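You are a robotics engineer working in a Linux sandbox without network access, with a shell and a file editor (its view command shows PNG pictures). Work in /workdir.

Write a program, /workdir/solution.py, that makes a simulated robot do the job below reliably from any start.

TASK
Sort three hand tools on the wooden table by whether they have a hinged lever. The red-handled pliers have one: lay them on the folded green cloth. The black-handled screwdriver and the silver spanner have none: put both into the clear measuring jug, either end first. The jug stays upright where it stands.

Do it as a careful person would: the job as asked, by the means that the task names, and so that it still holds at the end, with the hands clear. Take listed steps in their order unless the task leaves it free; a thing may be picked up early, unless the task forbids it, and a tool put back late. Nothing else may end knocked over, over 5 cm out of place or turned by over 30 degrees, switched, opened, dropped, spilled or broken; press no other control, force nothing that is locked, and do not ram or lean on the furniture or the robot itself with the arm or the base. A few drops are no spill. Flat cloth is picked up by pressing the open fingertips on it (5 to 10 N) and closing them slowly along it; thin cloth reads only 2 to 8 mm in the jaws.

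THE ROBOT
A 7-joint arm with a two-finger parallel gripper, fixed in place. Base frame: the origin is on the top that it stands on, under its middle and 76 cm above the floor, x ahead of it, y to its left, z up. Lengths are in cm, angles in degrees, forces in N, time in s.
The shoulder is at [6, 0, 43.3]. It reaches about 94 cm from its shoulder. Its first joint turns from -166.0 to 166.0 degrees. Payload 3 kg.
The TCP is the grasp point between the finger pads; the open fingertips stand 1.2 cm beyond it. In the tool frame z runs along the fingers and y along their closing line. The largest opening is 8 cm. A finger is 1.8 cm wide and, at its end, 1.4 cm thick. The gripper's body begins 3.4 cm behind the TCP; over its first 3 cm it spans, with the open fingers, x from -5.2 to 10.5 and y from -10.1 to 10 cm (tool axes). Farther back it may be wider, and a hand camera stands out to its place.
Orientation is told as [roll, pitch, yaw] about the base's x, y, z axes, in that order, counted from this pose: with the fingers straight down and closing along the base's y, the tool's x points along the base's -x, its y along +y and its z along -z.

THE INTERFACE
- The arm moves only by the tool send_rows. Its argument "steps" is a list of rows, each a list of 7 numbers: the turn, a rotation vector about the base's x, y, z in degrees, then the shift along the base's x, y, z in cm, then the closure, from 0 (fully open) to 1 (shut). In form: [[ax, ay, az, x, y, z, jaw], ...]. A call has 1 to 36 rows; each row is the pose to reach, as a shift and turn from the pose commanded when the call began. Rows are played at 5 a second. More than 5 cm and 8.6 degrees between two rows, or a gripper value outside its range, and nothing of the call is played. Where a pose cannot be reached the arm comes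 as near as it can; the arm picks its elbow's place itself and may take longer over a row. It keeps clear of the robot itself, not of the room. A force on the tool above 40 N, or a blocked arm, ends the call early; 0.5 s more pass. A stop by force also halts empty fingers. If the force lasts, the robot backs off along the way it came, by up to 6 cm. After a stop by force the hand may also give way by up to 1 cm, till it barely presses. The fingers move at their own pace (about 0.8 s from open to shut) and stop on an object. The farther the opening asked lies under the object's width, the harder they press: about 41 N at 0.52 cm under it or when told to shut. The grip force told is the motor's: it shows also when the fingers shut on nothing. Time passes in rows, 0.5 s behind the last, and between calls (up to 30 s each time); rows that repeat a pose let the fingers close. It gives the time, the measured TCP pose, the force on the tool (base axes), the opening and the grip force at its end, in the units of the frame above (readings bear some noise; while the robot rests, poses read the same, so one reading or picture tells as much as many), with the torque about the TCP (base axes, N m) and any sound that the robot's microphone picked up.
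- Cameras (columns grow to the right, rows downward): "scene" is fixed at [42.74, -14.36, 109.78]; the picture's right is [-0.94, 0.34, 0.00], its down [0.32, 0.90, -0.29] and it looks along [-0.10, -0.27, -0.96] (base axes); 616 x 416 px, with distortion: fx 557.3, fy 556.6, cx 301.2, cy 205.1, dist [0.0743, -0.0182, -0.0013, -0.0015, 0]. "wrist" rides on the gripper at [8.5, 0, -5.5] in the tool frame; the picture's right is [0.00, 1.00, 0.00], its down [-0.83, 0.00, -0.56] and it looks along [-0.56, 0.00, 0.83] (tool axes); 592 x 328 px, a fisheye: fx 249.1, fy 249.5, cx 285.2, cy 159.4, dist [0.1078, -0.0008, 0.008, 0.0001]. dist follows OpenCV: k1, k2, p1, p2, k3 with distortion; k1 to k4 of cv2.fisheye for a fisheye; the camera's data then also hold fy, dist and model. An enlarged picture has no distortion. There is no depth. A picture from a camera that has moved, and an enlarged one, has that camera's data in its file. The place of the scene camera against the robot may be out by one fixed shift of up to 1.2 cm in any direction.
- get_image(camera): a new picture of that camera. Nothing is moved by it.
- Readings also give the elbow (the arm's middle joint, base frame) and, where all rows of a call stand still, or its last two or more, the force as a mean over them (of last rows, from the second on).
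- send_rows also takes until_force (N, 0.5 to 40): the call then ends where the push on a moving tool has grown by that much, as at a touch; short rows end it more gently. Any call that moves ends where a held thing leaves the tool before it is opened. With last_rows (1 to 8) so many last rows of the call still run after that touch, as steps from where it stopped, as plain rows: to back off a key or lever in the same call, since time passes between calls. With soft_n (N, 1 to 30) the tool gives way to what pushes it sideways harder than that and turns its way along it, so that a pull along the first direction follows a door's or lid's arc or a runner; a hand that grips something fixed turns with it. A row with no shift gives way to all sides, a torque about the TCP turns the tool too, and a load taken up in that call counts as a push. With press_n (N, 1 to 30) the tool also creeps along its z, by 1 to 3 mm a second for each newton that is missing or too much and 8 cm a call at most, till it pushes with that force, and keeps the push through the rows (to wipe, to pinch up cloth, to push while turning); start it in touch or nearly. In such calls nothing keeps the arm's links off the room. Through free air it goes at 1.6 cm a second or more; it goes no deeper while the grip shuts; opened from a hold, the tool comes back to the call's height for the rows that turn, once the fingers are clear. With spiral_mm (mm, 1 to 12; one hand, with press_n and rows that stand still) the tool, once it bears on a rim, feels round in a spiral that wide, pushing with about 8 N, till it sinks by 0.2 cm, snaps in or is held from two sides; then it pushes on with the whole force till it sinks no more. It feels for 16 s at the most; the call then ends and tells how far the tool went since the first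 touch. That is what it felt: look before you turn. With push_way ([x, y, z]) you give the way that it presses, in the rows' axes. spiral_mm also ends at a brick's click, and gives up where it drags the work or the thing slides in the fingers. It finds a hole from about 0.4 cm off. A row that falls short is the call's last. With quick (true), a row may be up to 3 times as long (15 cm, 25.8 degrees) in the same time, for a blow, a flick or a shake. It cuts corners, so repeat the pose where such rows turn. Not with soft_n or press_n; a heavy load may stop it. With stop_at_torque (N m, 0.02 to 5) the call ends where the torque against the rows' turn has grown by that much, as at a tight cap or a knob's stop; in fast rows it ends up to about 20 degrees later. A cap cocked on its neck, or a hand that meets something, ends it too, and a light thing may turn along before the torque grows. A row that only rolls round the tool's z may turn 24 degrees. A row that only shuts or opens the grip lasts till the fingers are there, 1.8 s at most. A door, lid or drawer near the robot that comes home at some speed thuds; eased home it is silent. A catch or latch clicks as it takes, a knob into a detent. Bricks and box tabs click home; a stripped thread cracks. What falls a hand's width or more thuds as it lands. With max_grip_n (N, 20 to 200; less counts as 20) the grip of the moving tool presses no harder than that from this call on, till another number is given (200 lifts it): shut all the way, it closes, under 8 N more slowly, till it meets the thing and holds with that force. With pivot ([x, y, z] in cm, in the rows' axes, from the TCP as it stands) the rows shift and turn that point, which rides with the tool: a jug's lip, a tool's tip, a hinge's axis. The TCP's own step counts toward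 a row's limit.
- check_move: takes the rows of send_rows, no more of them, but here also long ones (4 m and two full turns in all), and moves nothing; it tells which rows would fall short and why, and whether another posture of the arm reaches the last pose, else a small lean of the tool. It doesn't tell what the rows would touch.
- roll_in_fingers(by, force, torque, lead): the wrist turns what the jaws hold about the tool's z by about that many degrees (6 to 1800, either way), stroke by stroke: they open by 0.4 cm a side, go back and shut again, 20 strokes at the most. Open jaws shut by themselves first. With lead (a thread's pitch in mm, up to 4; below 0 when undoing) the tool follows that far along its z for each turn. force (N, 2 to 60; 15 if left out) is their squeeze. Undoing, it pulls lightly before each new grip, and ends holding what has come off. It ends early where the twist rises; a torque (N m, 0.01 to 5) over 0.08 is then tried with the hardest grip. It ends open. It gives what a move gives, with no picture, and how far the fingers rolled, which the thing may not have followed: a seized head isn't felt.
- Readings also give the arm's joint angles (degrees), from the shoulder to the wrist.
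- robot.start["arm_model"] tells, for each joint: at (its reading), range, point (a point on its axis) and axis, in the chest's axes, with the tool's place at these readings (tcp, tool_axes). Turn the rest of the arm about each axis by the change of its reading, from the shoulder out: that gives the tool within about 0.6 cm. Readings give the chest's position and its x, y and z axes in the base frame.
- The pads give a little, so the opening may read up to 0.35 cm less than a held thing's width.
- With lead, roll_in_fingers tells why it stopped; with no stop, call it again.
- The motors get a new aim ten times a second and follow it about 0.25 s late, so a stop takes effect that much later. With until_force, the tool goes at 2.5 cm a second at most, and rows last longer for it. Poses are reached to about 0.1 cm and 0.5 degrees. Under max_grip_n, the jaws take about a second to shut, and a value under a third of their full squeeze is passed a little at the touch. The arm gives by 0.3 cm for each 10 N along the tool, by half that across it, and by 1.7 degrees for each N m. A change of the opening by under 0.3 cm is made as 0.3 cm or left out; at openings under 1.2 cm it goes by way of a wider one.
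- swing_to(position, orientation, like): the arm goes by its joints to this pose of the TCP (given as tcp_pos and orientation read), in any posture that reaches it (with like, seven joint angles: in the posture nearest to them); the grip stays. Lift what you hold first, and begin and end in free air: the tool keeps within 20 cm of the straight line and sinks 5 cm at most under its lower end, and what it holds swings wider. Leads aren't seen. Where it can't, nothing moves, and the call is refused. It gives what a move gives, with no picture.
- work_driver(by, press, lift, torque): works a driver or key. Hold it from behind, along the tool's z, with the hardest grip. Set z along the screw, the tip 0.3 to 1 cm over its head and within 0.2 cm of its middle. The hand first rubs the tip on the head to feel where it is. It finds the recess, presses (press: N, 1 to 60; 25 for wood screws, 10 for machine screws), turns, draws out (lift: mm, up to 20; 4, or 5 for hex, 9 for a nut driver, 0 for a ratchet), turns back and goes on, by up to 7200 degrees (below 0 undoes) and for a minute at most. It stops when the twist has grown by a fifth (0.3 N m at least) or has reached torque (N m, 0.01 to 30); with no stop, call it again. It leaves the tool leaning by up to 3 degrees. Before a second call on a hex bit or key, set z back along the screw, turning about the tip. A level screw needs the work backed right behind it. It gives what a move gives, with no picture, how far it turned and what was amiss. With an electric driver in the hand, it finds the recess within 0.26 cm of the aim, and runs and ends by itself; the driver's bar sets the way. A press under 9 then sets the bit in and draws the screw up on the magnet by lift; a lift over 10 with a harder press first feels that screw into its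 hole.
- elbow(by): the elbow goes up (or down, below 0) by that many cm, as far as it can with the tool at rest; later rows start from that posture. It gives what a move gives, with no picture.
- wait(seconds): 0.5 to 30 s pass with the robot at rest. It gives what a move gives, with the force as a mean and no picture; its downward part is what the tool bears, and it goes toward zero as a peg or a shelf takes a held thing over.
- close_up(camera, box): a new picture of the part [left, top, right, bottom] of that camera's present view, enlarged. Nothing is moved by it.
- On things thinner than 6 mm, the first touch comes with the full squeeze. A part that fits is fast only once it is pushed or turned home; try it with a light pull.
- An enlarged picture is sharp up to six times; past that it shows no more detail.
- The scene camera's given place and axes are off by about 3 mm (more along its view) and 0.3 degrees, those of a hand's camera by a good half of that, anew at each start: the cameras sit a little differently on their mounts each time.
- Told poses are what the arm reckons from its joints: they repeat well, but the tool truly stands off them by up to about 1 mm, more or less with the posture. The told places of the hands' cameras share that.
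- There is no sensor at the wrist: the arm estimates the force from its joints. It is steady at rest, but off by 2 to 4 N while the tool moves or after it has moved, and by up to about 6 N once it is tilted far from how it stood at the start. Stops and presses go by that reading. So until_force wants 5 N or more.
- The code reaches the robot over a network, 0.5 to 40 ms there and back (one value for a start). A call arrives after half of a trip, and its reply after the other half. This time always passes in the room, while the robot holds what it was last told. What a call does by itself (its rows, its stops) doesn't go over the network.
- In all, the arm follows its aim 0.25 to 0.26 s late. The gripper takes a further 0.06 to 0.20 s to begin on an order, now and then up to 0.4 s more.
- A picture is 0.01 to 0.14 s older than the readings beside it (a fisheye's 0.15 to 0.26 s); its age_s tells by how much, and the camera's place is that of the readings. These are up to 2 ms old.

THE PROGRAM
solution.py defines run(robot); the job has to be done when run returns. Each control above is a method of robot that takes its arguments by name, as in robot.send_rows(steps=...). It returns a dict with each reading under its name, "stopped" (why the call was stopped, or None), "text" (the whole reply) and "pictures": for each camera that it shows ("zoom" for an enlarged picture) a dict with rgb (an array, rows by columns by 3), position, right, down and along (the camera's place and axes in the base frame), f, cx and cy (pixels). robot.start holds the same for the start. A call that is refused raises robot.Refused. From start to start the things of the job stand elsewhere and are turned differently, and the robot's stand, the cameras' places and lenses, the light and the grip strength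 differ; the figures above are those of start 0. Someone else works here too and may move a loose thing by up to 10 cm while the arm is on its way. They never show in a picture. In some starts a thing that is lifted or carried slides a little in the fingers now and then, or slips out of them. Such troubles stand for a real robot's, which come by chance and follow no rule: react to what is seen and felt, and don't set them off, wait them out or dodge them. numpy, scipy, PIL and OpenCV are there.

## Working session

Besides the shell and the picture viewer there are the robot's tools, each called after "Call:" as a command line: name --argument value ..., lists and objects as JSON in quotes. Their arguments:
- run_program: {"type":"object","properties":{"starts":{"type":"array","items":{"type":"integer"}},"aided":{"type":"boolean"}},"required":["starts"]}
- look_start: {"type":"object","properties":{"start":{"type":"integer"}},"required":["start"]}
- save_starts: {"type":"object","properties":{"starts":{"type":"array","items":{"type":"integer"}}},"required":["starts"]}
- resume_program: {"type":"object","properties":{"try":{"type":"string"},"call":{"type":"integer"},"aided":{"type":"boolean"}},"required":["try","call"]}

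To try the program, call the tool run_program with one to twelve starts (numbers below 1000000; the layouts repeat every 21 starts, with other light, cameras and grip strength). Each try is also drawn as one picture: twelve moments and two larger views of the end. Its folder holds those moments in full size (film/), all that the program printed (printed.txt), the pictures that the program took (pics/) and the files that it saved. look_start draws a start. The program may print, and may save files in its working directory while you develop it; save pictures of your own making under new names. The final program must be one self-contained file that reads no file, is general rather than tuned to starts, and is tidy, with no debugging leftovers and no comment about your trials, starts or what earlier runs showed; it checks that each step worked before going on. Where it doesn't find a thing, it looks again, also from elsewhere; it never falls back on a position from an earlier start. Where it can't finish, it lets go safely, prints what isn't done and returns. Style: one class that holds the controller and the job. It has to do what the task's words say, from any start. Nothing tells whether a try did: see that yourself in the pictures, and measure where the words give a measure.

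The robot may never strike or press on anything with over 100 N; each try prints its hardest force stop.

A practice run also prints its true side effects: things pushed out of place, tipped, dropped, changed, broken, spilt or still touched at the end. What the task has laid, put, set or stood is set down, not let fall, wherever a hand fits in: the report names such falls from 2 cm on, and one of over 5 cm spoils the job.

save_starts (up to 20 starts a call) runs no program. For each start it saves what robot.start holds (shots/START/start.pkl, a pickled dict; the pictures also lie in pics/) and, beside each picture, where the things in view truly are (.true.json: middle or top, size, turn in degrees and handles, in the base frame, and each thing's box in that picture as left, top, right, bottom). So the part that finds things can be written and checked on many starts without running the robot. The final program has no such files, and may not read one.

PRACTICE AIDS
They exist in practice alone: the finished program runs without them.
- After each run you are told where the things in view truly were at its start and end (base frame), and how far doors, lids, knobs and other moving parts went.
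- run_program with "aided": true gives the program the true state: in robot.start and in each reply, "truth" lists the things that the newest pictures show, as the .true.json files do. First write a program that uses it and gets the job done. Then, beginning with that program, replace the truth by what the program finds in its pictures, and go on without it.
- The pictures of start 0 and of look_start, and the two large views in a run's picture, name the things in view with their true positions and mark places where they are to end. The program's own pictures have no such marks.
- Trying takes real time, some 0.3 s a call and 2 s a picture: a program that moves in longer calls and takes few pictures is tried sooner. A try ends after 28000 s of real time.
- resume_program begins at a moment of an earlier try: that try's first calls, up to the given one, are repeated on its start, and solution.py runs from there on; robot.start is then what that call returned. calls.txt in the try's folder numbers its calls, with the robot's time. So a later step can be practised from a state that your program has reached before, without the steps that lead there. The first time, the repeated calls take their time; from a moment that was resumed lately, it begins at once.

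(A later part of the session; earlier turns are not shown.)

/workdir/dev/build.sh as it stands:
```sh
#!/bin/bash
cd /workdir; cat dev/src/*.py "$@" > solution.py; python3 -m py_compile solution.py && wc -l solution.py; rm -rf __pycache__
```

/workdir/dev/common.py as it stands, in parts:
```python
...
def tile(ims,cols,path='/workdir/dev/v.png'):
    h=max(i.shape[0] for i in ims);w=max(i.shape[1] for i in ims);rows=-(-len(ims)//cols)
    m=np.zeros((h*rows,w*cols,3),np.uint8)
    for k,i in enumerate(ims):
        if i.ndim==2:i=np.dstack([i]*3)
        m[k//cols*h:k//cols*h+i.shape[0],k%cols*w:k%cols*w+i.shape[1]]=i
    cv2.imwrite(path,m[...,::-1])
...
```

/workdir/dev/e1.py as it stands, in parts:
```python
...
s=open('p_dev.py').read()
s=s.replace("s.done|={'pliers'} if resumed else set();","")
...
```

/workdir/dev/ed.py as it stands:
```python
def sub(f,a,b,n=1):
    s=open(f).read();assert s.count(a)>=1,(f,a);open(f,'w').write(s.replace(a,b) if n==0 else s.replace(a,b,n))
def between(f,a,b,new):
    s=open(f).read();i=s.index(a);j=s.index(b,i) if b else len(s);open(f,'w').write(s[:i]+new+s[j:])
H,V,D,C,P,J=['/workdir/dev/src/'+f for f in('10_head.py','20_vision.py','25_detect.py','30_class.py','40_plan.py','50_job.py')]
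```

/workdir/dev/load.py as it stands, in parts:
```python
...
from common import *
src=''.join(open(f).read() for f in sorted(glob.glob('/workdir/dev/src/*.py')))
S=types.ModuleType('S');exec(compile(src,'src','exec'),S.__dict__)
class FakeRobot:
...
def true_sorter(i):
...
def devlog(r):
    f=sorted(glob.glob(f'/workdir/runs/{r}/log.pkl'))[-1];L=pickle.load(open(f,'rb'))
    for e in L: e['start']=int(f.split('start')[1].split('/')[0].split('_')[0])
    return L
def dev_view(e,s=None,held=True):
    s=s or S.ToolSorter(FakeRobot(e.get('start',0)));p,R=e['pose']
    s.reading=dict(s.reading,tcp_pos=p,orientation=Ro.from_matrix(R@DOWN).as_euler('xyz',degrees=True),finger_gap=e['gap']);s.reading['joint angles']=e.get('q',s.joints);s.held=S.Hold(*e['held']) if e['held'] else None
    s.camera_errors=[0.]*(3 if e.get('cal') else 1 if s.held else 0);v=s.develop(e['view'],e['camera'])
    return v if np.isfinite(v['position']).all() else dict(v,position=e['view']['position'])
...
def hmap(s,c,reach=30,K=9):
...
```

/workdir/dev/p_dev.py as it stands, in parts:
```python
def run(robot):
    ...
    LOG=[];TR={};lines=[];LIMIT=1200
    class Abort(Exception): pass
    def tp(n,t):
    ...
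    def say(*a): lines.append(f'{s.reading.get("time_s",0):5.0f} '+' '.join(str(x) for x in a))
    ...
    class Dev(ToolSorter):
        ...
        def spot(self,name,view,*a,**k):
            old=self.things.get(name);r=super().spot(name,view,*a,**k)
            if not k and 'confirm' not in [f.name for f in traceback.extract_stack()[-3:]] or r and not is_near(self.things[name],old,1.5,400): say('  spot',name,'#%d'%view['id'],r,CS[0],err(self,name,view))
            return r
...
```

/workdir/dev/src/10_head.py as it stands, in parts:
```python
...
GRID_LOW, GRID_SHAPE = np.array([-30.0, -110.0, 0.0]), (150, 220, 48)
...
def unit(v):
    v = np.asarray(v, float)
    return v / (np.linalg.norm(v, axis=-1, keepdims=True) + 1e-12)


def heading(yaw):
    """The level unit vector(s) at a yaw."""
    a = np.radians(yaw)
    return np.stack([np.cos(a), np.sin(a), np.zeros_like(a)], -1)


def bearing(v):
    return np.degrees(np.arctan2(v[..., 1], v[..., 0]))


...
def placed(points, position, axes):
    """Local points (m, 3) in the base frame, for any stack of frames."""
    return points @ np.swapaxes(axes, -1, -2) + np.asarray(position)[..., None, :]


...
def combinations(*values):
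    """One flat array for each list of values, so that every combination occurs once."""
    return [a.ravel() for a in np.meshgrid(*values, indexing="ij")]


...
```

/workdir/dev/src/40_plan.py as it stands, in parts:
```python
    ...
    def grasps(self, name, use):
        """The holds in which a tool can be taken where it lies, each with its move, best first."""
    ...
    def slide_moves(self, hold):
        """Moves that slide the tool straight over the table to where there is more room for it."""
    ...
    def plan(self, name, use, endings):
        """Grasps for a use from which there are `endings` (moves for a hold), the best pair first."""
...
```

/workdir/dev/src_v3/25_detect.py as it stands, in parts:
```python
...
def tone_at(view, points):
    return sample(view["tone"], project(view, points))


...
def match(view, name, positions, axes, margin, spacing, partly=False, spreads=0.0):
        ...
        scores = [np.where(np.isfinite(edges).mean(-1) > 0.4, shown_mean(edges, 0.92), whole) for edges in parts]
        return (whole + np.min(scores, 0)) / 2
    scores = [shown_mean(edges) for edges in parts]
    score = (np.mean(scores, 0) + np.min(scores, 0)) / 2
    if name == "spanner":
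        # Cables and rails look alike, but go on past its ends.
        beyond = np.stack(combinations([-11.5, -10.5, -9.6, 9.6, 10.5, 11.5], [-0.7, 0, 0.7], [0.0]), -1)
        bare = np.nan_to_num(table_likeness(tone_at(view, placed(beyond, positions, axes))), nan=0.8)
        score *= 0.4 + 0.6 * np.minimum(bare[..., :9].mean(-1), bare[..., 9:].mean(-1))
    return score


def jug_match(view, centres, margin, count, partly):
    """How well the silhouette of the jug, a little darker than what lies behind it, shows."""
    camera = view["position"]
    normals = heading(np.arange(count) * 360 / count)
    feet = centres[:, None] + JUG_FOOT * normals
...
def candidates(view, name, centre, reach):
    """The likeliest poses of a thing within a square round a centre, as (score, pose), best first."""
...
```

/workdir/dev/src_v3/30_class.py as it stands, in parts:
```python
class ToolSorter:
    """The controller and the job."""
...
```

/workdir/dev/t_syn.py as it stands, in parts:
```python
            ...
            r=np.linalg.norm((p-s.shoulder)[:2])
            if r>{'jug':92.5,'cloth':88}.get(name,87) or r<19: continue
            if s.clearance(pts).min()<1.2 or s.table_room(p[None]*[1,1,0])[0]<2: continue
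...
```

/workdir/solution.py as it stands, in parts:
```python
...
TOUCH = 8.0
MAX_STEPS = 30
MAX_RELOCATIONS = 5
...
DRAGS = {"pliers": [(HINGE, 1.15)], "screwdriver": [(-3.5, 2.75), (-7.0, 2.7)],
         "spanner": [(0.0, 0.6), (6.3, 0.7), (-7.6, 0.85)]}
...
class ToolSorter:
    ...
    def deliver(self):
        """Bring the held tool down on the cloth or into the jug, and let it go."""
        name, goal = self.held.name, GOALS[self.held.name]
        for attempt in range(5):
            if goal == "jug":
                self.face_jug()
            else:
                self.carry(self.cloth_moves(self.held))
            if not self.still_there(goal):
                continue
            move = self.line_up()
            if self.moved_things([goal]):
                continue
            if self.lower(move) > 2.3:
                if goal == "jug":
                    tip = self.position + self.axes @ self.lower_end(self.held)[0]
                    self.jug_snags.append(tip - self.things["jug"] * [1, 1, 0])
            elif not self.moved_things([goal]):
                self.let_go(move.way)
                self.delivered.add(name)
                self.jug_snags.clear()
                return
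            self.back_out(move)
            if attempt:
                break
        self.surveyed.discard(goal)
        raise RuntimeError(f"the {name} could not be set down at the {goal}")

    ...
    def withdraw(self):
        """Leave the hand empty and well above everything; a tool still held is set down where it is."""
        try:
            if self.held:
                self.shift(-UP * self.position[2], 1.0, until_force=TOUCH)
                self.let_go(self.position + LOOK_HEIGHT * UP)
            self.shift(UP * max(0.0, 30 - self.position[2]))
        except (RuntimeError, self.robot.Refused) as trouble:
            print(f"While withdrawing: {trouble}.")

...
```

```bash
cd /workdir; cat > /tmp/e.py <<'E'
import sys; sys.path.insert(0,'/workdir/dev')
from ed import *
sub(D,'''        score *= 0.4 + 0.6 * np.minimum(bare[..., :9].mean(-1), bare[..., 9:].mean(-1))
''','''        score *= 0.4 + 0.6 * np.minimum(bare[..., :9].mean(-1), bare[..., 9:].mean(-1))
    if name == "screwdriver":
        # So do black belts.
        beyond = np.stack(combinations([-12.3, -10.5, 10.5, 12.3], [-1.4, -0.5, 0.5, 1.4], [1.4]), -1)
        light = np.nan_to_num(tone_at(view, placed(beyond, positions, axes))[..., 0])
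        dark = np.clip(-light / 0.8, 0, 1).reshape(score.shape + (2, 2, 4)).max(-1).min(-1)
        score *= 1 - 0.4 * dark.mean(-1) ** 2
''')
E
python3 /tmp/e.py; cd dev; python3 t_sd2.py | head -1; python3 - <<'E'
from load import *
import time,warnings;warnings.simplefilter('ignore')
L=devlog('034_start41');s=S.ToolSorter(FakeRobot(41))
for k in(0,16,23,24,26):
    e=L[k];v=dev_view(e,s);t=time.time();c=S.candidates(v,'screwdriver',s.middle,70);print(k,e['camera'],[(round(float(a),2),b.round()) for a,b in c[:3]],round(time.time()-t,1))
E
```

```text
none true [0.51 0.56 0.66 0.75 0.85] share>.6 0.93 false top [0.49 0.5  0.5  0.5  0.51 0.51 0.54 0.57]
0 scene [(0.89, array([ 44., -29.,  12.,   0.])), (0.46, array([ 57., -81., 267.,   0.])), (0.45, array([  1., -15., 187.,   0.]))] 1.1
16 wrist [(0.88, array([82., -1., 89.,  0.])), (0.65, array([82.,  0., 88.,  0.])), (0.65, array([82., -3., 89.,  0.]))] 0.4
23 wrist [(0.52, array([ 57., -75., 272.,   0.])), (0.5, array([ 57., -77., 272.,   0.])), (0.47, array([ 57., -71.,  95.,   0.]))] 0.5
24 wrist [(0.51, array([ 57., -77., 272.,   0.])), (0.45, array([ 57., -79., 269.,   0.])), (0.43, array([ 57., -72., 272.,   0.]))] 0.3
26 wrist [(0.83, array([88., -1., 96.,  0.])), (0.58, array([88.,  1., 95.,  0.])), (0.58, array([88., -3., 97.,  0.]))] 0.4
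```

```bash
cd /workdir/dev; rm -f /tmp/syn_*.pkl; sed -i "s/{'jug':92.5,'cloth':88}.get(name,87)/{'jug':92.5,'cloth':86}.get(name,86)/" t_syn.py; export OMP_NUM_THREADS=1 OPENBLAS_NUM_THREADS=1; (python3 t_syn.py 3 > /tmp/s1.txt 2>&1 &  python3 t_syn.py 4 > /tmp/s2.txt 2>&1; wait); cat /tmp/s1.txt /tmp/s2.txt | grep -c OK; cat /tmp/s1.txt /tmp/s2.txt | grep -v OK | cut -c1-240; python3 t_syn2.py
```

```text
228
3 FAIL sp:sli sp:lay sp:del sc:del pl:sli pl:sli pl:sli pl:sli pl:sli pl:sli pl:sli ['pliers'] {'cloth': array([ 40., -42., 273.,  54.]), 'pliers': array([  54.,  -48., -110.,   68.])}
14 FAIL sp:sli sp:lay sp:del sc:del ['pliers'] {'cloth': array([ 33.,  28., 127.,  39.]), 'pliers': array([ 41.,  41., 125.,  53.])}
16 FAIL pl:del sc:lay sc:del ['spanner'] {'jug': array([79., 37., 48., 82.]), 'spanner': array([ 90., -13., -95.,  85.])}
14 FAIL sp:sli sp:sli sp:sli sp:sli sp:sli sp:sli sp:sli sp:sli sp:sli sp:sli sp:sli ['pliers', 'spanner', 'screwdriver'] {'jug': array([43., 56., 44., 67.]), 'cloth': array([ 32.,  26., 348.,  37.]), 'pliers': array([ 41.,  43., 168.,  56.
13 FAIL sp:sli sp:sli sp:sli sp:sli sp:sli sp:sli sp:sli sp:sli sp:sli sp:sli sp:sli ['pliers', 'spanner', 'screwdriver'] {'jug': array([  55.,   50., -123.,   70.]), 'cloth': array([ 33.,  28., 202.,  39.]), 'pliers': array([ 41.,  48., 23
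18 FAIL sp:lay sp:del sc:lay sc:del ['pliers'] {'cloth': array([48.,  1., 69., 42.]), 'pliers': array([ 67., -11., 184.,  62.])}
15 FAIL pl:del sc:del ['spanner'] {'jug': array([ 49.,  73., 134.,  85.]), 'spanner': array([ 69.,  57., 305.,  85.])}
syn_3_22 14 pliers [ 41.  41. 125.] r 53.0 rel 76.0 holds 188 free 10 reach 128 armfree 128 both 6 grasps 6
syn_3_44 16 spanner [ 90. -13. -95.] r 85.0 rel -87.0 holds 320 free 320 reach 2 armfree 2 both 2 grasps 2
syn_4_35 18 pliers [ 67. -11. 184.] r 62.0 rel -166.0 holds 188 free 24 reach 64 armfree 64 both 14 grasps 14
syn_4_77 15 spanner [ 69.  57. 305.] r 85.0 rel -97.0 holds 320 free 262 reach 2 armfree 2 both 2 grasps 2
```

```bash
cd /workdir/dev; cat > t_syn4.py <<'E'
from load import *
import time,warnings;warnings.simplefilter('ignore')
np.set_printoptions(precision=1,suppress=True,linewidth=200)
ims=[]
for f in sorted(glob.glob('/tmp/syn_*.pkl')):
    i,things=pickle.load(open(f,'rb'));s=true_sorter(i);s.things=dict(things);s.handle_yaw=things['jug'][2]
    if i in(15,16): continue
    occ=s.clutter_distance<0;s.seen_blocked=occ;s.seen_free[:]=False
    n='spanner' if i in(13,14) and abs(things['pliers'][2]-125)>1 else 'pliers'
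    im,px=hmap(s,things[n],30,6);bare=s.bare_table
    for a,b in np.argwhere(~bare):
        p=px((a+S.GRID_LOW[0],b+S.GRID_LOW[1]))
        if 0<=p[0]<360 and 0<=p[1]<360 and (im[p[1],p[0]]==255).all(): cv2.circle(im,p,1,(200,200,200),-1)
    cv2.line(im,px(things['jug']),px(things['jug']+10*S.heading(things['jug'][2])),(0,0,0),3)
    cv2.line(im,px(things[n]),px(things[n]+S.unit(s.shoulder*[1,1,0]-things[n]*[1,1,0])*20),(255,0,0),1);cv2.putText(im,f[5:-4]+' '+n,(4,14),0,.5,(0,0,0))
    for k in range(4):
        G=s.plan(n,'slide',s.slide_moves)
        if not G: print(f,n,'no slide',[( (-h.position@h.axes).round(1),h.push) for h,m in s.grasps(n,'slide')[:4]]);break
        h=G[0][0];e=s.slide_moves(h)[0];c=e.position+e.axes@h.position;new=np.r_[c[:2],S.bearing(e.axes@h.axes[:,0])];print(f,n,s.things[n],'->',new,round(e.cost,1))
        cv2.arrowedLine(im,px(s.things[n]),px(new),(0,150,0),1);s.things[n]=new
    ims.append(im)
tile(ims,5)
E
python3 t_syn4.py
```

```text
/tmp/syn_3_22.pkl pliers no slide [(array([-6.5,  0.1,  1.3]), array([0., 1., 0.])), (array([-6.5, -0.1,  1.3]), array([-0., -1., -0.])), (array([-6.5,  0.2,  1.5]), array([0., 1., 0.])), (array([-6.5,  0.2,  1.5]), array([-0., -1., -0.]))]
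/tmp/syn_3_3.pkl pliers [  53.7  -48.4 -110. ] -> [  52.4  -53.2 -110. ] 10.1
/tmp/syn_3_3.pkl pliers no slide [(array([ 6. , -0. ,  1.3]), None), (array([6. , 0. , 1.3]), None), (array([ 6. , -0. ,  1.3]), None), (array([6. , 0. , 1.3]), None)]
/tmp/syn_4_3.pkl spanner [ 52.1  38.5 256.2] -> [  60.6   53.2 -103.8] 11.7
/tmp/syn_4_3.pkl spanner [  60.6   53.2 -103.8] -> [  58.1   48.8 -103.8] 11.2
/tmp/syn_4_3.pkl spanner [  58.1   48.8 -103.8] -> [  61.6   52.4 -103.8] 11.7
/tmp/syn_4_3.pkl spanner [  61.6   52.4 -103.8] -> [  56.8   51.1 -103.8] 10.9
/tmp/syn_4_35.pkl pliers no slide [(array([-0.5,  3.8,  1.3]), array([-0., -1., -0.])), (array([-0.5,  4.2,  1.5]), array([-0., -1., -0.])), (array([-0.5,  4.3,  1.6]), array([-0., -1., -0.])), (array([-0.5,  4.3,  1.6]), array([-0., -1., -0.]))]
/tmp/syn_4_7.pkl spanner [ 67.7  49.4 257.2] -> [  64.1   45.9 -102.8] 11.1
/tmp/syn_4_7.pkl spanner [  64.1   45.9 -102.8] -> [  66.6   50.2 -102.8] 11.9
/tmp/syn_4_7.pkl spanner [  66.6   50.2 -102.8] -> [  64.1   45.9 -102.8] 11.1
/tmp/syn_4_7.pkl spanner [  64.1   45.9 -102.8] -> [  66.6   50.2 -102.8] 11.9
```

View /workdir/dev/v.png

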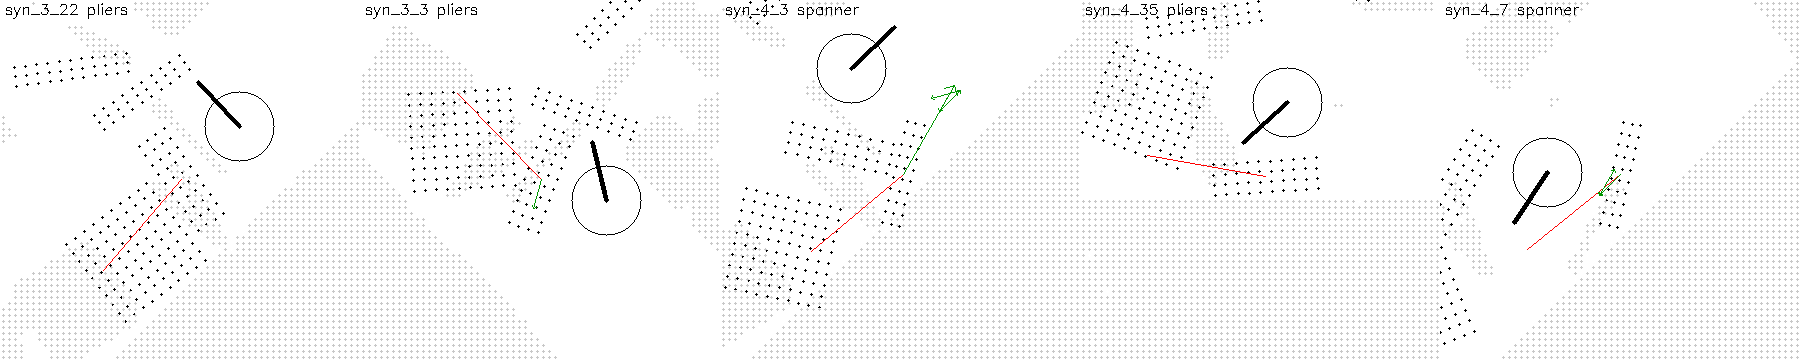

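```bash
cd /workdir; cat > /tmp/e.py <<'E'
import sys; sys.path.insert(0,'/workdir/dev')
from ed import *
sub(H,'MAX_STEPS = 30','MAX_STEPS = 40')
sub(J,'''                self.jug_snags.clear()
                return''','''                self.jug_snags.clear()
                self.relocations.clear()
                return''')
sub(J,'''        except (RuntimeError, self.robot.Refused) as trouble:
            print(f"While''','''        except Exception as trouble:
            print(f"While''')
sub(J,'''            except (RuntimeError, self.robot.Refused) as trouble:
                print(f"Starting''','''            except Exception as trouble:
                print(f"Starting''')
sub('/workdir/dev/p_dev.py','class Abort(Exception)','class Abort(BaseException)')
sub('/workdir/dev/p_dev.py',"say('  spot',name,'#%d'%view['id'],r,","say('  spot',name,'#%d'%view['id'],bool(r),")
E
python3 /tmp/e.py; printf '\n\ndef run(robot):\n    ToolSorter(robot).run()\n' > dev/p_final.py; dev/build.sh dev/p_final.py; awk 'length>120{print FILENAME": "FNR": "length}' solution.py; python3 -m pyflakes solution.py 2>&1 | head; python3 - <<'E'
import re,ast
s=open('/workdir/solution.py').read();t=ast.parse(s)
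names=[n.name for n in ast.walk(t) if isinstance(n,ast.FunctionDef)]+[x.id for n in t.body if isinstance(n,ast.Assign) for g in n.targets for x in ast.walk(g) if isinstance(x,ast.Name)]
print('unused',[n for n in names if len(re.findall(r'\b'+n+r'\b',s))<2])
print('attrs',[a for a in set(re.findall(r'self\.(\w+)',s)) if len(re.findall(r'\b'+a+r'\b',s))<2])
print(re.findall(r'(?i).*\b(?:trial|debug|truth|pickle|open\(|layout|earlier run).*',s))
E
```

```text
1672 solution.py
python3.13: No module named pyflakes
unused ['__init__']
attrs []
['        trials = best + offsets * 0.55 ** done', '        values = score(trials)', '        best = trials[values.argmax()]']
```

```bash
cd /workdir; sed -i 's/\btrials\b/grid/g' dev/src/25_detect.py; dev/build.sh dev/p_final.py; cp solution.py dev/solution_final_a.py; grep -n "grid = best" -A3 solution.py; tail -32 solution.py
```

```text
1672 solution.py
430:        grid = best + offsets * 0.55 ** done
431-        values = score(grid)
432-        best = grid[values.argmax()]
433-    return best, values.max()
                self.shift(-UP * self.position[2], 1.0, until_force=TOUCH)
                self.let_go(self.position + LOOK_HEIGHT * UP)
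            self.shift(UP * max(0.0, 30 - self.position[2]))
        except Exception as trouble:
            print(f"While withdrawing: {trouble}.")

    def run(self):
        self.shift(UP * max(0.0, 48 - self.position[2]))
        view = self.picture("scene")
        for name in SURE:
            found = candidates(view, name, self.middle, SEARCH_REACH)
            if found and found[0][0] > SURE[name]:
                self.note(name, found[0][1])
        fresh_looks = 1
        for _ in range(MAX_STEPS):
            try:
                if not self.step():
                    if len(self.done) == len(TOOLS) or not fresh_looks:
                        break
                    fresh_looks -= 1
                    self.surveyed.clear()
                    self.missed_holds.clear()
            except Exception as trouble:
                print(f"Starting this step afresh: {trouble}.")
        self.withdraw()
        for name in TOOLS:
            if name not in self.done:
                print(f"Not done: the {name} could not be brought to the {GOALS[name]}.")


def run(robot):
    ToolSorter(robot).run()
```

Call:
run_program --starts '[212,213,214,215,216,217,218,219,220,305,327]'

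```text
start 212: the program ran to its end; ended at 382 s after 269 calls; force stops 0; side effects: none; picture: runs/035_start212/film.png
truly, at the start (base frame, cm): pliers middle [55.5, 19.9, 0.8], turned -69.0 degrees; folded cleaning cloth middle [31.4, -0.7, 1.0], turned -122.0 degrees; cross-head screwdriver middle [66.7, 51.7, 1.4], turned 84.0 degrees; measuring jug middle [79.8, 2.8, 7.3], turned 175.0 degrees; spanner middle [56.2, -4.1, 0.4], turned -8.0 degrees
truly, at the end (base frame, cm): pliers middle [31.4, 0.0, 2.8], turned -164.0 degrees; folded cleaning cloth middle [31.4, -0.7, 1.0], turned -121.0 degrees; cross-head screwdriver middle [80.9, 2.8, 8.5], turned -59.0 degrees; measuring jug middle [79.9, 2.8, 7.3], turned 175.0 degrees; spanner middle [82.4, 5.6, 8.6], turned -109.0 degrees; ball bearing middle [76.5, 20.4, 0.8], turned 0.0 degrees; yellow parts tray middle [80.0, 22.0, 1.1], turned 0.0 degrees; ball bearing middle [83.6, 20.6, 0.8], turned 0.0 degrees; ball bearing middle [80.4, 24.0, 0.8], turned 0.0 degrees; pan-head screw middle [92.5, 19.5, 0.9], turned 8.0 degrees
truly, parts that move: track link turns from 0 (shut) to 50 (open) degrees: -0 at the start, -0 to -0 on the way, -0 at the end; track link turns from 0 (shut) to 50 (open) degrees: -0 at the start, -0 to -0 on the way, -0 at the end; track link turns from 0 (shut) to 50 (open) degrees: -0 at the start, -0 to -0 on the way, -0 at the end; track link turns from 0 (shut) to 50 (open) degrees: 0 at the start, 0 to 0 on the way, 0 at the end; filter basket catch turns from 90 (shut) to 0 (open) degrees: 0 at the start, 0 to 0 on the way, 0 at the end; filter basket lid turns from 0 (shut) to 120 (open) degrees: 10.8 at the start, 10.8 to 10.8 on the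 way, 10.8 at the end; right hood latch turns from 90 (shut) to 0 (open) degrees: 0 at the start, 0 to 0 on the way, 0 at the end; front right wheel turns from 0 (shut) to 360 (open) degrees: -0 at the start, -0 to -0 on the way, -0 at the end

start 213: the program ran to its end; ended at 518 s after 372 calls; force stops 0; side effects: none; picture: runs/035_start213/film.png
truly, at the start (base frame, cm): pliers middle [44.5, -44.8, 0.8], turned -139.0 degrees; folded cleaning cloth middle [32.4, -33.6, 1.0], turned -32.0 degrees; cross-head screwdriver middle [69.1, -27.1, 1.4], turned 56.0 degrees; measuring jug middle [57.6, -61.8, 7.3], turned -99.0 degrees; spanner middle [54.8, -45.4, 0.4], turned -132.0 degrees; right hood latch middle [64.6, 20.3, 34.6], turned to 0.0 degrees (shut 90.0, open 0.0); filter basket lid middle [76.8, 1.3, 16.5], turned to 10.8 degrees (shut 0.0, open 120.0); pump grille middle [52.5, 23.6, 15.6], turned -45.0 degrees; pump seal screw middle [46.6, 17.5, 10.6], turned to 0.0 degrees (shut 0.0, open 720.0); left hood latch middle [49.1, 35.8, 34.6], turned to 0.0 degrees (shut 90.0, open 0.0); front right wheel middle [62.7, 8.3, 7.5], turned to -0.0 degrees (shut 0.0, open 360.0); cleaner hood middle [59.7, 30.8, 23.8], turned to 80.0 degrees (shut 0.0, open 100.0); pump impeller middle [52.5, 23.6, 13.8], turned to 0.0 degrees (shut 0.0, open 360.0); track link middle [50.0, -3.0, 1.4], turned to 0.0 degrees (shut 0.0, open 50.0); track link middle [47.8, -5.5, 1.4], turned to 0.0 degrees (shut 0.0, open 50.0)
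truly, at the end (base frame, cm): pliers middle [33.2, -33.4, 2.8], turned 147.0 degrees; folded cleaning cloth middle [32.5, -33.8, 1.0], turned -33.0 degrees; cross-head screwdriver middle [57.7, -60.6, 8.5], turned 56.0 degrees; measuring jug middle [57.6, -61.8, 7.3], turned -99.0 degrees; spanner middle [60.5, -60.7, 8.5], turned 170.0 degrees; ball bearing middle [72.1, -43.2, 0.8], turned -45.0 degrees; yellow parts tray middle [75.7, -44.5, 1.1], turned -45.0 degrees; ball bearing middle [77.2, -48.1, 0.8], turned -45.0 degrees; ball bearing middle [77.4, -43.4, 0.8], turned -45.0 degrees
truly, parts that move: right hood latch turns from 90 (shut) to 0 (open) degrees: 0 at the start, 0 to 0 on the way, 0 at the end; filter basket lid turns from 0 (shut) to 120 (open) degrees: 10.8 at the start, 10.8 to 10.8 on the way, 10.8 at the end; pump seal screw turns from 0 (shut) to 720 (open) degrees: 0 at the start, 0 to 0 on the way, 0 at the end; left hood latch turns from 90 (shut) to 0 (open) degrees: 0 at the start, 0 to 0 on the way, 0 at the end; front right wheel turns from 0 (shut) to 360 (open) degrees: -0 at the start, -0 to -0 on the way, -0 at the end; cleaner hood turns from 0 (shut) to 100 (open) degrees: 80 at the start, 80 to 80 on the way, 80 at the end; pump impeller turns from 0 (shut) to 360 (open) degrees: 0 at the start, 0 to 0 on the way, 0 at the end; track link turns from 0 (shut) to 50 (open) degrees: 0 at the start, 0 to 0 on the way, 0 at the end
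Starting this step afresh: the pliers slipped out of the fingers.
Starting this step afresh: the pliers slipped out of the fingers.
Starting this step afresh: the pliers slipped out of the fingers.
Starting this step afresh: the spanner slipped out of the fingers.

start 214: the program ran to its end; ended at 399 s after 289 calls; force stops 0; side effects: none; picture: runs/035_start214/film.png
truly, at the start (base frame, cm): pliers middle [39.0, -29.5, 0.8], turned 31.0 degrees; folded cleaning cloth middle [23.5, -20.5, 1.0], turned 55.0 degrees; cross-head screwdriver middle [81.9, -13.5, 1.4], turned 35.0 degrees; measuring jug middle [71.5, -64.0, 7.3], turned -66.0 degrees; spanner middle [43.4, -54.2, 0.4], turned -160.0 degrees; track link middle [40.0, -10.6, 1.4], turned to -0.0 degrees (shut 0.0, open 50.0); track link middle [42.6, -8.4, 1.4], turned to 0.0 degrees (shut 0.0, open 50.0); track link middle [36.4, -9.8, 1.4], turned to -0.0 degrees (shut 0.0, open 50.0)
truly, at the end (base frame, cm): pliers middle [22.8, -20.8, 2.8], turned 2.0 degrees; folded cleaning cloth middle [22.7, -19.8, 1.0], turned 47.0 degrees; cross-head screwdriver middle [70.0, -63.0, 8.5], turned 90.0 degrees; measuring jug middle [71.5, -63.9, 7.3], turned -66.0 degrees; spanner middle [72.7, -63.9, 8.4], turned 156.0 degrees; ball bearing middle [72.1, -43.2, 0.8], turned -45.0 degrees; yellow parts tray middle [75.7, -44.5, 1.1], turned -45.0 degrees; ball bearing middle [77.2, -48.1, 0.8], turned -45.0 degrees; ball bearing middle [77.4, -43.4, 0.8], turned -45.0 degrees; pan-head screw middle [82.8, -55.1, 0.9], turned -37.0 degrees; pan-head screw middle [86.1, -52.0, 0.9], turned -55.0 degrees; spare wheel middle [84.9, -37.4, 0.9], turned -45.0 degrees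; red parts tray middle [86.6, -55.5, 1.1], turned -45.0 degrees
truly, parts that move: track link turns from 0 (shut) to 50 (open) degrees: -0 at the start, -0 to -0 on the way, -0 at the end; track link turns from 0 (shut) to 50 (open) degrees: 0 at the start, 0 to 0 on the way, 0 at the end; track link turns from 0 (shut) to 50 (open) degrees: -0 at the start, -0 to -0 on the way, -0 at the end; track link turns from 0 (shut) to 50 (open) degrees: -0 at the start, -0 to -0 on the way, -0 at the end; track link turns from 0 (shut) to 50 (open) degrees: -0 at the start, -0 to -0 on the way, -0 at the end; track link turns from 0 (shut) to 50 (open) degrees: -0 at the start, -0 to -0 on the way, -0 at the end; track link turns from 0 (shut) to 50 (open) degrees: 0 at the start, 0 to 0 on the way, 0 at the end; track link turns from 0 (shut) to 50 (open) degrees: 0 at the start, 0 to 0 on the way, 0 at the end
Starting this step afresh: the fingers did not get the pliers.
Starting this step afresh: the pliers slipped out of the fingers.

start 215: the program ran to its end; ended at 456 s after 335 calls; force stops 0; side effects: none; picture: runs/035_start215/film.png
truly, at the start (base frame, cm): pliers middle [49.3, -5.4, 0.8], turned 89.0 degrees; folded cleaning cloth middle [35.0, 3.3, 1.0], turned 174.0 degrees; cross-head screwdriver middle [60.2, 28.5, 1.4], turned -68.0 degrees; measuring jug middle [93.5, 6.8, 7.3], turned 23.0 degrees; spanner middle [79.5, -10.2, 0.4], turned 175.0 degrees
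truly, at the end (base frame, cm): pliers middle [34.8, 4.4, 2.8], turned -146.0 degrees; folded cleaning cloth middle [35.0, 3.3, 1.0], turned 174.0 degrees; cross-head screwdriver middle [92.2, 6.6, 8.5], turned -119.0 degrees; measuring jug middle [93.5, 6.8, 7.3], turned 23.0 degrees; spanner middle [94.8, 6.4, 8.6], turned -170.0 degrees; ball bearing middle [76.5, 20.4, 0.8], turned 0.0 degrees; ball bearing middle [83.6, 20.6, 0.8], turned 0.0 degrees; yellow parts tray middle [80.0, 22.0, 1.1], turned 0.0 degrees; ball bearing middle [80.4, 24.0, 0.8], turned 0.0 degrees; pan-head screw middle [92.5, 19.5, 0.9], turned 8.0 degrees; pan-head screw middle [92.7, 24.1, 0.9], turned -10.0 degrees; red parts tray middle [95.5, 22.0, 1.1], turned 0.0 degrees; spare wheel middle [81.5, 33.5, 0.9], turned 0.0 degrees; pan-head screw middle [98.5, 20.1, 0.9], turned -14.0 degrees
truly, parts that move: track link turns from 0 (shut) to 50 (open) degrees: -0 at the start, -0 to -0 on the way, -0 at the end; track link turns from 0 (shut) to 50 (open) degrees: -0 at the start, -0 to -0 on the way, -0 at the end; track link turns from 0 (shut) to 50 (open) degrees: 0 at the start, 0 to 0 on the way, 0 at the end; track link turns from 0 (shut) to 50 (open) degrees: -0 at the start, -0 to -0 on the way, -0 at the end; track link turns from 0 (shut) to 50 (open) degrees: 0 at the start, 0 to 0 on the way, 0 at the end; track link turns from 0 (shut) to 50 (open) degrees: 0 at the start, 0 to 0 on the way, 0 at the end; filter basket lid turns from 0 (shut) to 120 (open) degrees: 10.8 at the start, 10.8 to 10.8 on the way, 10.8 at the end; filter basket catch turns from 90 (shut) to 0 (open) degrees: 0 at the start, 0 to 0 on the way, 0 at the end
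Starting this step afresh: the spanner slipped out of the fingers.
Starting this step afresh: the spanner slipped out of the fingers.
Starting this step afresh: the spanner did not show where it was seen before.
Starting this step afresh: the spanner slipped out of the fingers.

start 216: the program ran to its end; ended at 333 s after 239 calls; force stops 0; side effects: none; picture: runs/035_start216/film.png
truly, at the start (base frame, cm): pliers middle [41.7, 35.5, 0.8], turned -74.0 degrees; folded cleaning cloth middle [20.4, 17.0, 1.0], turned 31.0 degrees; cross-head screwdriver middle [39.2, 55.5, 1.4], turned -129.0 degrees; measuring jug middle [58.3, 66.0, 7.3], turned -40.0 degrees; spanner middle [50.4, 46.1, 0.4], turned 149.0 degrees
truly, at the end (base frame, cm): pliers middle [22.2, 15.1, 2.8], turned -158.0 degrees; folded cleaning cloth middle [20.5, 17.0, 1.0], turned 31.0 degrees; cross-head screwdriver middle [57.3, 66.6, 8.5], turned 149.0 degrees; measuring jug middle [58.4, 66.1, 7.3], turned -40.0 degrees; spanner middle [57.8, 68.8, 8.3], turned -92.0 degrees; ball bearing middle [43.2, 72.0, 0.8], turned 45.0 degrees; yellow parts tray middle [44.6, 75.7, 1.1], turned 45.0 degrees; ball bearing middle [43.4, 77.3, 0.8], turned 45.0 degrees; ball bearing middle [48.1, 77.2, 0.8], turned 45.0 degrees
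truly, parts that move: track link turns from 0 (shut) to 50 (open) degrees: -0 at the start, -0 to -0 on the way, -0 at the end; track link turns from 0 (shut) to 50 (open) degrees: -0 at the start, -0 to -0 on the way, -0 at the end; track link turns from 0 (shut) to 50 (open) degrees: -0 at the start, -0 to -0 on the way, -0 at the end; track link turns from 0 (shut) to 50 (open) degrees: -0 at the start, -0 to -0 on the way, -0 at the end; track link turns from 0 (shut) to 50 (open) degrees: -0 at the start, -0 to -0 on the way, -0 at the end; track link turns from 0 (shut) to 50 (open) degrees: 0 at the start, 0 to 0 on the way, 0 at the end; track link turns from 0 (shut) to 50 (open) degrees: 0 at the start, 0 to 0 on the way, 0 at the end; track link turns from 0 (shut) to 50 (open) degrees: 0 at the start, 0 to 0 on the way, 0 at the end

start 217: the program ran to its end; ended at 448 s after 304 calls; force stops 0; side effects: none; picture: runs/035_start217/film.png
truly, at the start (base frame, cm): pliers middle [42.4, 53.6, 0.8], turned 140.0 degrees; folded cleaning cloth middle [25.5, 33.6, 1.0], turned -125.0 degrees; cross-head screwdriver middle [20.2, 71.3, 1.4], turned -19.0 degrees; measuring jug middle [68.8, 62.4, 7.3], turned -104.0 degrees; spanner middle [42.3, 43.7, 0.4], turned 130.0 degrees
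truly, at the end (base frame, cm): pliers middle [26.7, 33.3, 2.8], turned 54.0 degrees; folded cleaning cloth middle [25.5, 33.6, 1.0], turned -125.0 degrees; cross-head screwdriver middle [69.0, 64.5, 8.5], turned -137.0 degrees; measuring jug middle [68.8, 62.4, 7.3], turned -104.0 degrees; spanner middle [71.1, 63.6, 8.3], turned 180.0 degrees; ball bearing middle [44.6, 73.7, 0.8], turned 45.0 degrees; ball bearing middle [39.7, 68.5, 0.8], turned 45.0 degrees; yellow parts tray middle [41.0, 72.1, 1.1], turned 45.0 degrees; pan-head screw middle [51.6, 79.2, 0.9], turned 53.0 degrees; ball bearing middle [39.9, 73.8, 0.8], turned 45.0 degrees
truly, parts that move: track link turns from 0 (shut) to 50 (open) degrees: -0 at the start, -0 to -0 on the way, -0 at the end; track link turns from 0 (shut) to 50 (open) degrees: -0 at the start, -0 to -0 on the way, -0 at the end; track link turns from 0 (shut) to 50 (open) degrees: 0 at the start, 0 to 0 on the way, 0 at the end; track link turns from 0 (shut) to 50 (open) degrees: -0 at the start, -0 to -0 on the way, -0 at the end; track link turns from 0 (shut) to 50 (open) degrees: 0 at the start, 0 to 0 on the way, 0 at the end; track link turns from 0 (shut) to 50 (open) degrees: 0 at the start, 0 to 0 on the way, 0 at the end; track link turns from 0 (shut) to 50 (open) degrees: 0 at the start, 0 to 0 on the way, 0 at the end; filter basket lid turns from 0 (shut) to 120 (open) degrees: 10.8 at the start, 10.8 to 10.8 on the way, 10.8 at the end
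Starting this step afresh: the fingers did not get the spanner.

start 218: the program ran to its end; ended at 366 s after 267 calls; force stops 0; side effects: none; picture: runs/035_start218/film.png
truly, at the start (base frame, cm): pliers middle [47.4, 4.9, 0.8], turned 60.0 degrees; folded cleaning cloth middle [25.7, 3.2, 1.0], turned 24.0 degrees; cross-head screwdriver middle [71.5, 26.9, 1.4], turned -88.0 degrees; measuring jug middle [91.1, -0.5, 7.3], turned 131.0 degrees; spanner middle [68.8, 1.0, 0.4], turned -104.0 degrees; right hood latch middle [36.4, 60.0, 34.6], turned to 0.0 degrees (shut 90.0, open 0.0); pump seal screw middle [25.5, 45.3, 10.6], turned to 0.0 degrees (shut 0.0, open 720.0); track link middle [37.9, 26.1, 1.4], turned to 0.0 degrees (shut 0.0, open 50.0); track link middle [33.8, 26.3, 1.4], turned to 0.0 degrees (shut 0.0, open 50.0); track link middle [41.0, 24.2, 1.4], turned to 0.0 degrees (shut 0.0, open 50.0); track link middle [35.2, 27.6, 1.4], turned to 0.0 degrees (shut 0.0, open 50.0); track link middle [40.8, 20.8, 1.4], turned to -0.0 degrees (shut 0.0, open 50.0); track link middle [39.4, 27.9, 1.4], turned to 0.0 degrees (shut 0.0, open 50.0); track link middle [37.7, 18.7, 1.4], turned to -0.0 degrees (shut 0.0, open 50.0); track link middle [33.6, 18.4, 1.4], turned to -0.0 degrees (shut 0.0, open 50.0); track link middle [31.0, 27.6, 1.4], turned to 0.0 degrees (shut 0.0, open 50.0)
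truly, at the end (base frame, cm): pliers middle [25.4, 2.2, 2.8], turned -3.0 degrees; folded cleaning cloth middle [25.7, 3.2, 1.0], turned 24.0 degrees; cross-head screwdriver middle [91.8, -1.3, 8.5], turned -116.0 degrees; measuring jug middle [91.1, -0.5, 7.3], turned 130.0 degrees; spanner middle [94.4, -1.7, 8.4], turned -164.0 degrees; ball bearing middle [86.5, 20.4, 0.8], turned 0.0 degrees; yellow parts tray middle [90.0, 22.0, 1.1], turned 0.0 degrees; ball bearing middle [93.6, 20.6, 0.8], turned 0.0 degrees; ball bearing middle [90.4, 24.0, 0.8], turned 0.0 degrees
truly, parts that move: right hood latch turns from 90 (shut) to 0 (open) degrees: 0 at the start, 0 to 0 on the way, 0 at the end; pump seal screw turns from 0 (shut) to 720 (open) degrees: 0 at the start, 0 to 0 on the way, 0 at the end; track link turns from 0 (shut) to 50 (open) degrees: 0 at the start, 0 to 0 on the way, 0 at the end; track link turns from 0 (shut) to 50 (open) degrees: 0 at the start, 0 to 0 on the way, 0 at the end; track link turns from 0 (shut) to 50 (open) degrees: 0 at the start, 0 to 0 on the way, 0 at the end; track link turns from 0 (shut) to 50 (open) degrees: 0 at the start, 0 to 0 on the way, 0 at the end; track link turns from 0 (shut) to 50 (open) degrees: -0 at the start, -0 to -0 on the way, -0 at the end; track link turns from 0 (shut) to 50 (open) degrees: 0 at the start, 0 to 0 on the way, 0 at the end
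Starting this step afresh: the fingers did not get the pliers.

start 219: the program ran to its end; ended at 312 s after 207 calls; force stops 0; side effects: none; picture: runs/035_start219/film.png
truly, at the start (base frame, cm): pliers middle [69.0, 9.0, 0.8], turned -163.0 degrees; folded cleaning cloth middle [29.2, -4.5, 1.0], turned -103.0 degrees; cross-head screwdriver middle [53.5, 15.1, 1.4], turned 90.0 degrees; measuring jug middle [99.1, 2.6, 7.3], turned 0.0 degrees; spanner middle [80.8, -7.9, 0.4], turned -1.0 degrees
truly, at the end (base frame, cm): pliers middle [29.5, -5.4, 2.8], turned 170.0 degrees; folded cleaning cloth middle [29.2, -4.5, 1.0], turned -103.0 degrees; cross-head screwdriver middle [96.1, 3.4, 8.6], turned 45.0 degrees; measuring jug middle [99.0, 2.6, 7.3], turned 1.0 degrees; spanner middle [99.7, 1.2, 8.5], turned 178.0 degrees; ball bearing middle [81.5, 20.4, 0.8], turned 0.0 degrees; ball bearing middle [88.6, 20.6, 0.8], turned 0.0 degrees; yellow parts tray middle [85.0, 22.0, 1.1], turned 0.0 degrees; ball bearing middle [85.4, 24.0, 0.8], turned 0.0 degrees; pan-head screw middle [97.5, 19.5, 0.9], turned 8.0 degrees; pan-head screw middle [97.7, 24.1, 0.9], turned -10.0 degrees
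truly, parts that move: track link turns from 0 (shut) to 50 (open) degrees: -0 at the start, -0 to -0 on the way, -0 at the end; track link turns from 0 (shut) to 50 (open) degrees: -0 at the start, -0 to -0 on the way, -0 at the end; track link turns from 0 (shut) to 50 (open) degrees: -0 at the start, -0 to -0 on the way, -0 at the end; track link turns from 0 (shut) to 50 (open) degrees: -0 at the start, -0 to -0 on the way, -0 at the end; track link turns from 0 (shut) to 50 (open) degrees: 0 at the start, 0 to 0 on the way, 0 at the end; filter basket lid turns from 0 (shut) to 120 (open) degrees: 10.8 at the start, 10.8 to 10.8 on the way, 10.8 at the end; track link turns from 0 (shut) to 50 (open) degrees: 0 at the start, 0 to 0 on the way, 0 at the end; filter basket catch turns from 90 (shut) to 0 (open) degrees: 0 at the start, 0 to 0 on the way, 0 at the end

start 220: the program ran to its end; ended at 377 s after 271 calls; force stops 0; side effects: none; picture: runs/035_start220/film.png
truly, at the start (base frame, cm): pliers middle [38.1, 50.8, 0.8], turned -75.0 degrees; folded cleaning cloth middle [22.3, 20.4, 1.0], turned 141.0 degrees; cross-head screwdriver middle [27.8, 74.1, 1.4], turned 4.0 degrees; measuring jug middle [70.2, 66.6, 7.3], turned 54.0 degrees; spanner middle [47.0, 61.3, 0.4], turned -68.0 degrees
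truly, at the end (base frame, cm): pliers middle [24.6, 18.6, 2.8], turned -129.0 degrees; folded cleaning cloth middle [22.3, 20.4, 1.0], turned 141.0 degrees; cross-head screwdriver middle [69.7, 65.3, 8.5], turned -158.0 degrees; measuring jug middle [70.2, 66.6, 7.3], turned 55.0 degrees; spanner middle [71.8, 63.3, 8.7], turned 165.0 degrees; ball bearing middle [46.7, 75.6, 0.8], turned 45.0 degrees; yellow parts tray middle [48.1, 79.2, 1.1], turned 45.0 degrees; ball bearing middle [51.6, 80.8, 0.8], turned 45.0 degrees; ball bearing middle [47.0, 80.9, 0.8], turned 45.0 degrees
truly, parts that move: track link turns from 0 (shut) to 50 (open) degrees: -0 at the start, -0 to -0 on the way, -0 at the end; track link turns from 0 (shut) to 50 (open) degrees: -0 at the start, -0 to -0 on the way, -0 at the end; track link turns from 0 (shut) to 50 (open) degrees: -0 at the start, -0 to -0 on the way, -0 at the end; track link turns from 0 (shut) to 50 (open) degrees: -0 at the start, -0 to -0 on the way, -0 at the end; track link turns from 0 (shut) to 50 (open) degrees: -0 at the start, -0 to -0 on the way, -0 at the end; track link turns from 0 (shut) to 50 (open) degrees: 0 at the start, 0 to 0 on the way, 0 at the end; track link turns from 0 (shut) to 50 (open) degrees: 0 at the start, 0 to 0 on the way, 0 at the end; track link turns from 0 (shut) to 50 (open) degrees: 0 at the start, 0 to 0 on the way, 0 at the end

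start 305: the program ran to its end; ended at 385 s after 270 calls; force stops 0; side effects: none; picture: runs/035_start305/film.png
truly, at the start (base frame, cm): pliers middle [66.3, 19.1, 0.8], turned -71.0 degrees; folded cleaning cloth middle [28.6, -2.7, 1.0], turned 68.0 degrees; cross-head screwdriver middle [78.2, 31.2, 1.4], turned -87.0 degrees; measuring jug middle [99.2, -0.8, 7.3], turned -24.0 degrees; spanner middle [77.0, -2.0, 0.4], turned -158.0 degrees
truly, at the end (base frame, cm): pliers middle [27.8, -2.9, 2.8], turned -69.0 degrees; folded cleaning cloth middle [28.6, -2.7, 1.0], turned 69.0 degrees; cross-head screwdriver middle [98.2, 0.0, 8.5], turned -174.0 degrees; measuring jug middle [99.2, -0.7, 7.3], turned -24.0 degrees; spanner middle [98.6, -3.0, 8.6], turned 135.0 degrees; ball bearing middle [86.5, 20.4, 0.8], turned 0.0 degrees; ball bearing middle [93.6, 20.6, 0.8], turned 0.0 degrees; yellow parts tray middle [90.0, 22.0, 1.1], turned 0.0 degrees; ball bearing middle [90.4, 24.0, 0.8], turned 0.0 degrees
truly, parts that move: track link turns from 0 (shut) to 50 (open) degrees: -0 at the start, -0 to -0 on the way, -0 at the end; track link turns from 0 (shut) to 50 (open) degrees: -0 at the start, -0 to -0 on the way, -0 at the end; track link turns from 0 (shut) to 50 (open) degrees: -0 at the start, -0 to -0 on the way, -0 at the end; track link turns from 0 (shut) to 50 (open) degrees: -0 at the start, -0 to -0 on the way, -0 at the end; track link turns from 0 (shut) to 50 (open) degrees: -0 at the start, -0 to -0 on the way, -0 at the end; track link turns from 0 (shut) to 50 (open) degrees: 0 at the start, 0 to 0 on the way, 0 at the end; track link turns from 0 (shut) to 50 (open) degrees: 0 at the start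, 0 to 0 on the way, 0 at the end; track link turns from 0 (shut) to 50 (open) degrees: 0 at the start, 0 to 0 on the way, 0 at the end

start 327: the program ran to its end; ended at 335 s after 236 calls; force stops 0; side effects: none; picture: runs/035_start327/film.png
truly, at the start (base frame, cm): pliers middle [62.2, -10.0, 0.8], turned -173.0 degrees; folded cleaning cloth middle [26.9, -8.2, 1.0], turned -178.0 degrees; cross-head screwdriver middle [67.4, 18.5, 1.4], turned -8.0 degrees; measuring jug middle [92.8, -1.0, 7.3], turned -85.0 degrees; spanner middle [62.8, 4.0, 0.4], turned -85.0 degrees; track link middle [40.8, 15.8, 1.4], turned to -0.0 degrees (shut 0.0, open 50.0); track link middle [37.7, 13.7, 1.4], turned to -0.0 degrees (shut 0.0, open 50.0); track link middle [41.0, 19.2, 1.4], turned to 0.0 degrees (shut 0.0, open 50.0); bagged ball bearing middle [49.0, 21.6, 0.5], turned 20.0 degrees; bagged ball bearing middle [51.6, 21.6, 0.5], turned 39.0 degrees; track link middle [33.6, 13.4, 1.4], turned to -0.0 degrees (shut 0.0, open 50.0); track link middle [37.9, 21.1, 1.4], turned to 0.0 degrees (shut 0.0, open 50.0); bagged ball bearing middle [49.9, 24.0, 0.5], turned 0.0 degrees; track link middle [39.4, 22.9, 1.4], turned to 0.0 degrees (shut 0.0, open 50.0); track link middle [42.7, 24.9, 1.4], turned to 0.0 degrees (shut 0.0, open 50.0); zip bag of bearings middle [50.9, 25.1, 0.4]
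truly, at the end (base frame, cm): pliers middle [26.1, -8.1, 2.8], turned -88.0 degrees; folded cleaning cloth middle [26.9, -8.2, 1.0], turned -178.0 degrees; cross-head screwdriver middle [92.1, 0.3, 8.6], turned 85.0 degrees; measuring jug middle [92.8, -1.0, 7.3], turned -85.0 degrees; spanner middle [94.8, 0.8, 8.3], turned -157.0 degrees; ball bearing middle [86.5, 15.4, 0.8], turned 0.0 degrees; yellow parts tray middle [90.0, 17.0, 1.1], turned 0.0 degrees; ball bearing middle [90.4, 19.0, 0.8], turned 0.0 degrees; ball bearing middle [93.6, 15.6, 0.8], turned 0.0 degrees
truly, parts that move: track link turns from 0 (shut) to 50 (open) degrees: -0 at the start, -0 to -0 on the way, -0 at the end; track link turns from 0 (shut) to 50 (open) degrees: -0 at the start, -0 to -0 on the way, -0 at the end; track link turns from 0 (shut) to 50 (open) degrees: 0 at the start, 0 to 0 on the way, 0 at the end; track link turns from 0 (shut) to 50 (open) degrees: -0 at the start, -0 to -0 on the way, -0 at the end; track link turns from 0 (shut) to 50 (open) degrees: 0 at the start, 0 to 0 on the way, 0 at the end; track link turns from 0 (shut) to 50 (open) degrees: 0 at the start, 0 to 0 on the way, 0 at the end; track link turns from 0 (shut) to 50 (open) degrees: 0 at the start, 0 to 0 on the way, 0 at the end; track link turns from 0 (shut) to 50 (open) degrees: -0 at the start, -0 to -0 on the way, -0 at the end
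```

```bash
cd /workdir && cmp solution.py dev/solution_final_a.py && echo same && wc -l solution.py && ls runs | tail -15
```

```text
same
1672 solution.py
033_start16
033_start20
034_start20
034_start41
035_start212
035_start213
035_start214
035_start215
035_start216
035_start217
035_start218
035_start219
035_start220
035_start305
035_start327
```

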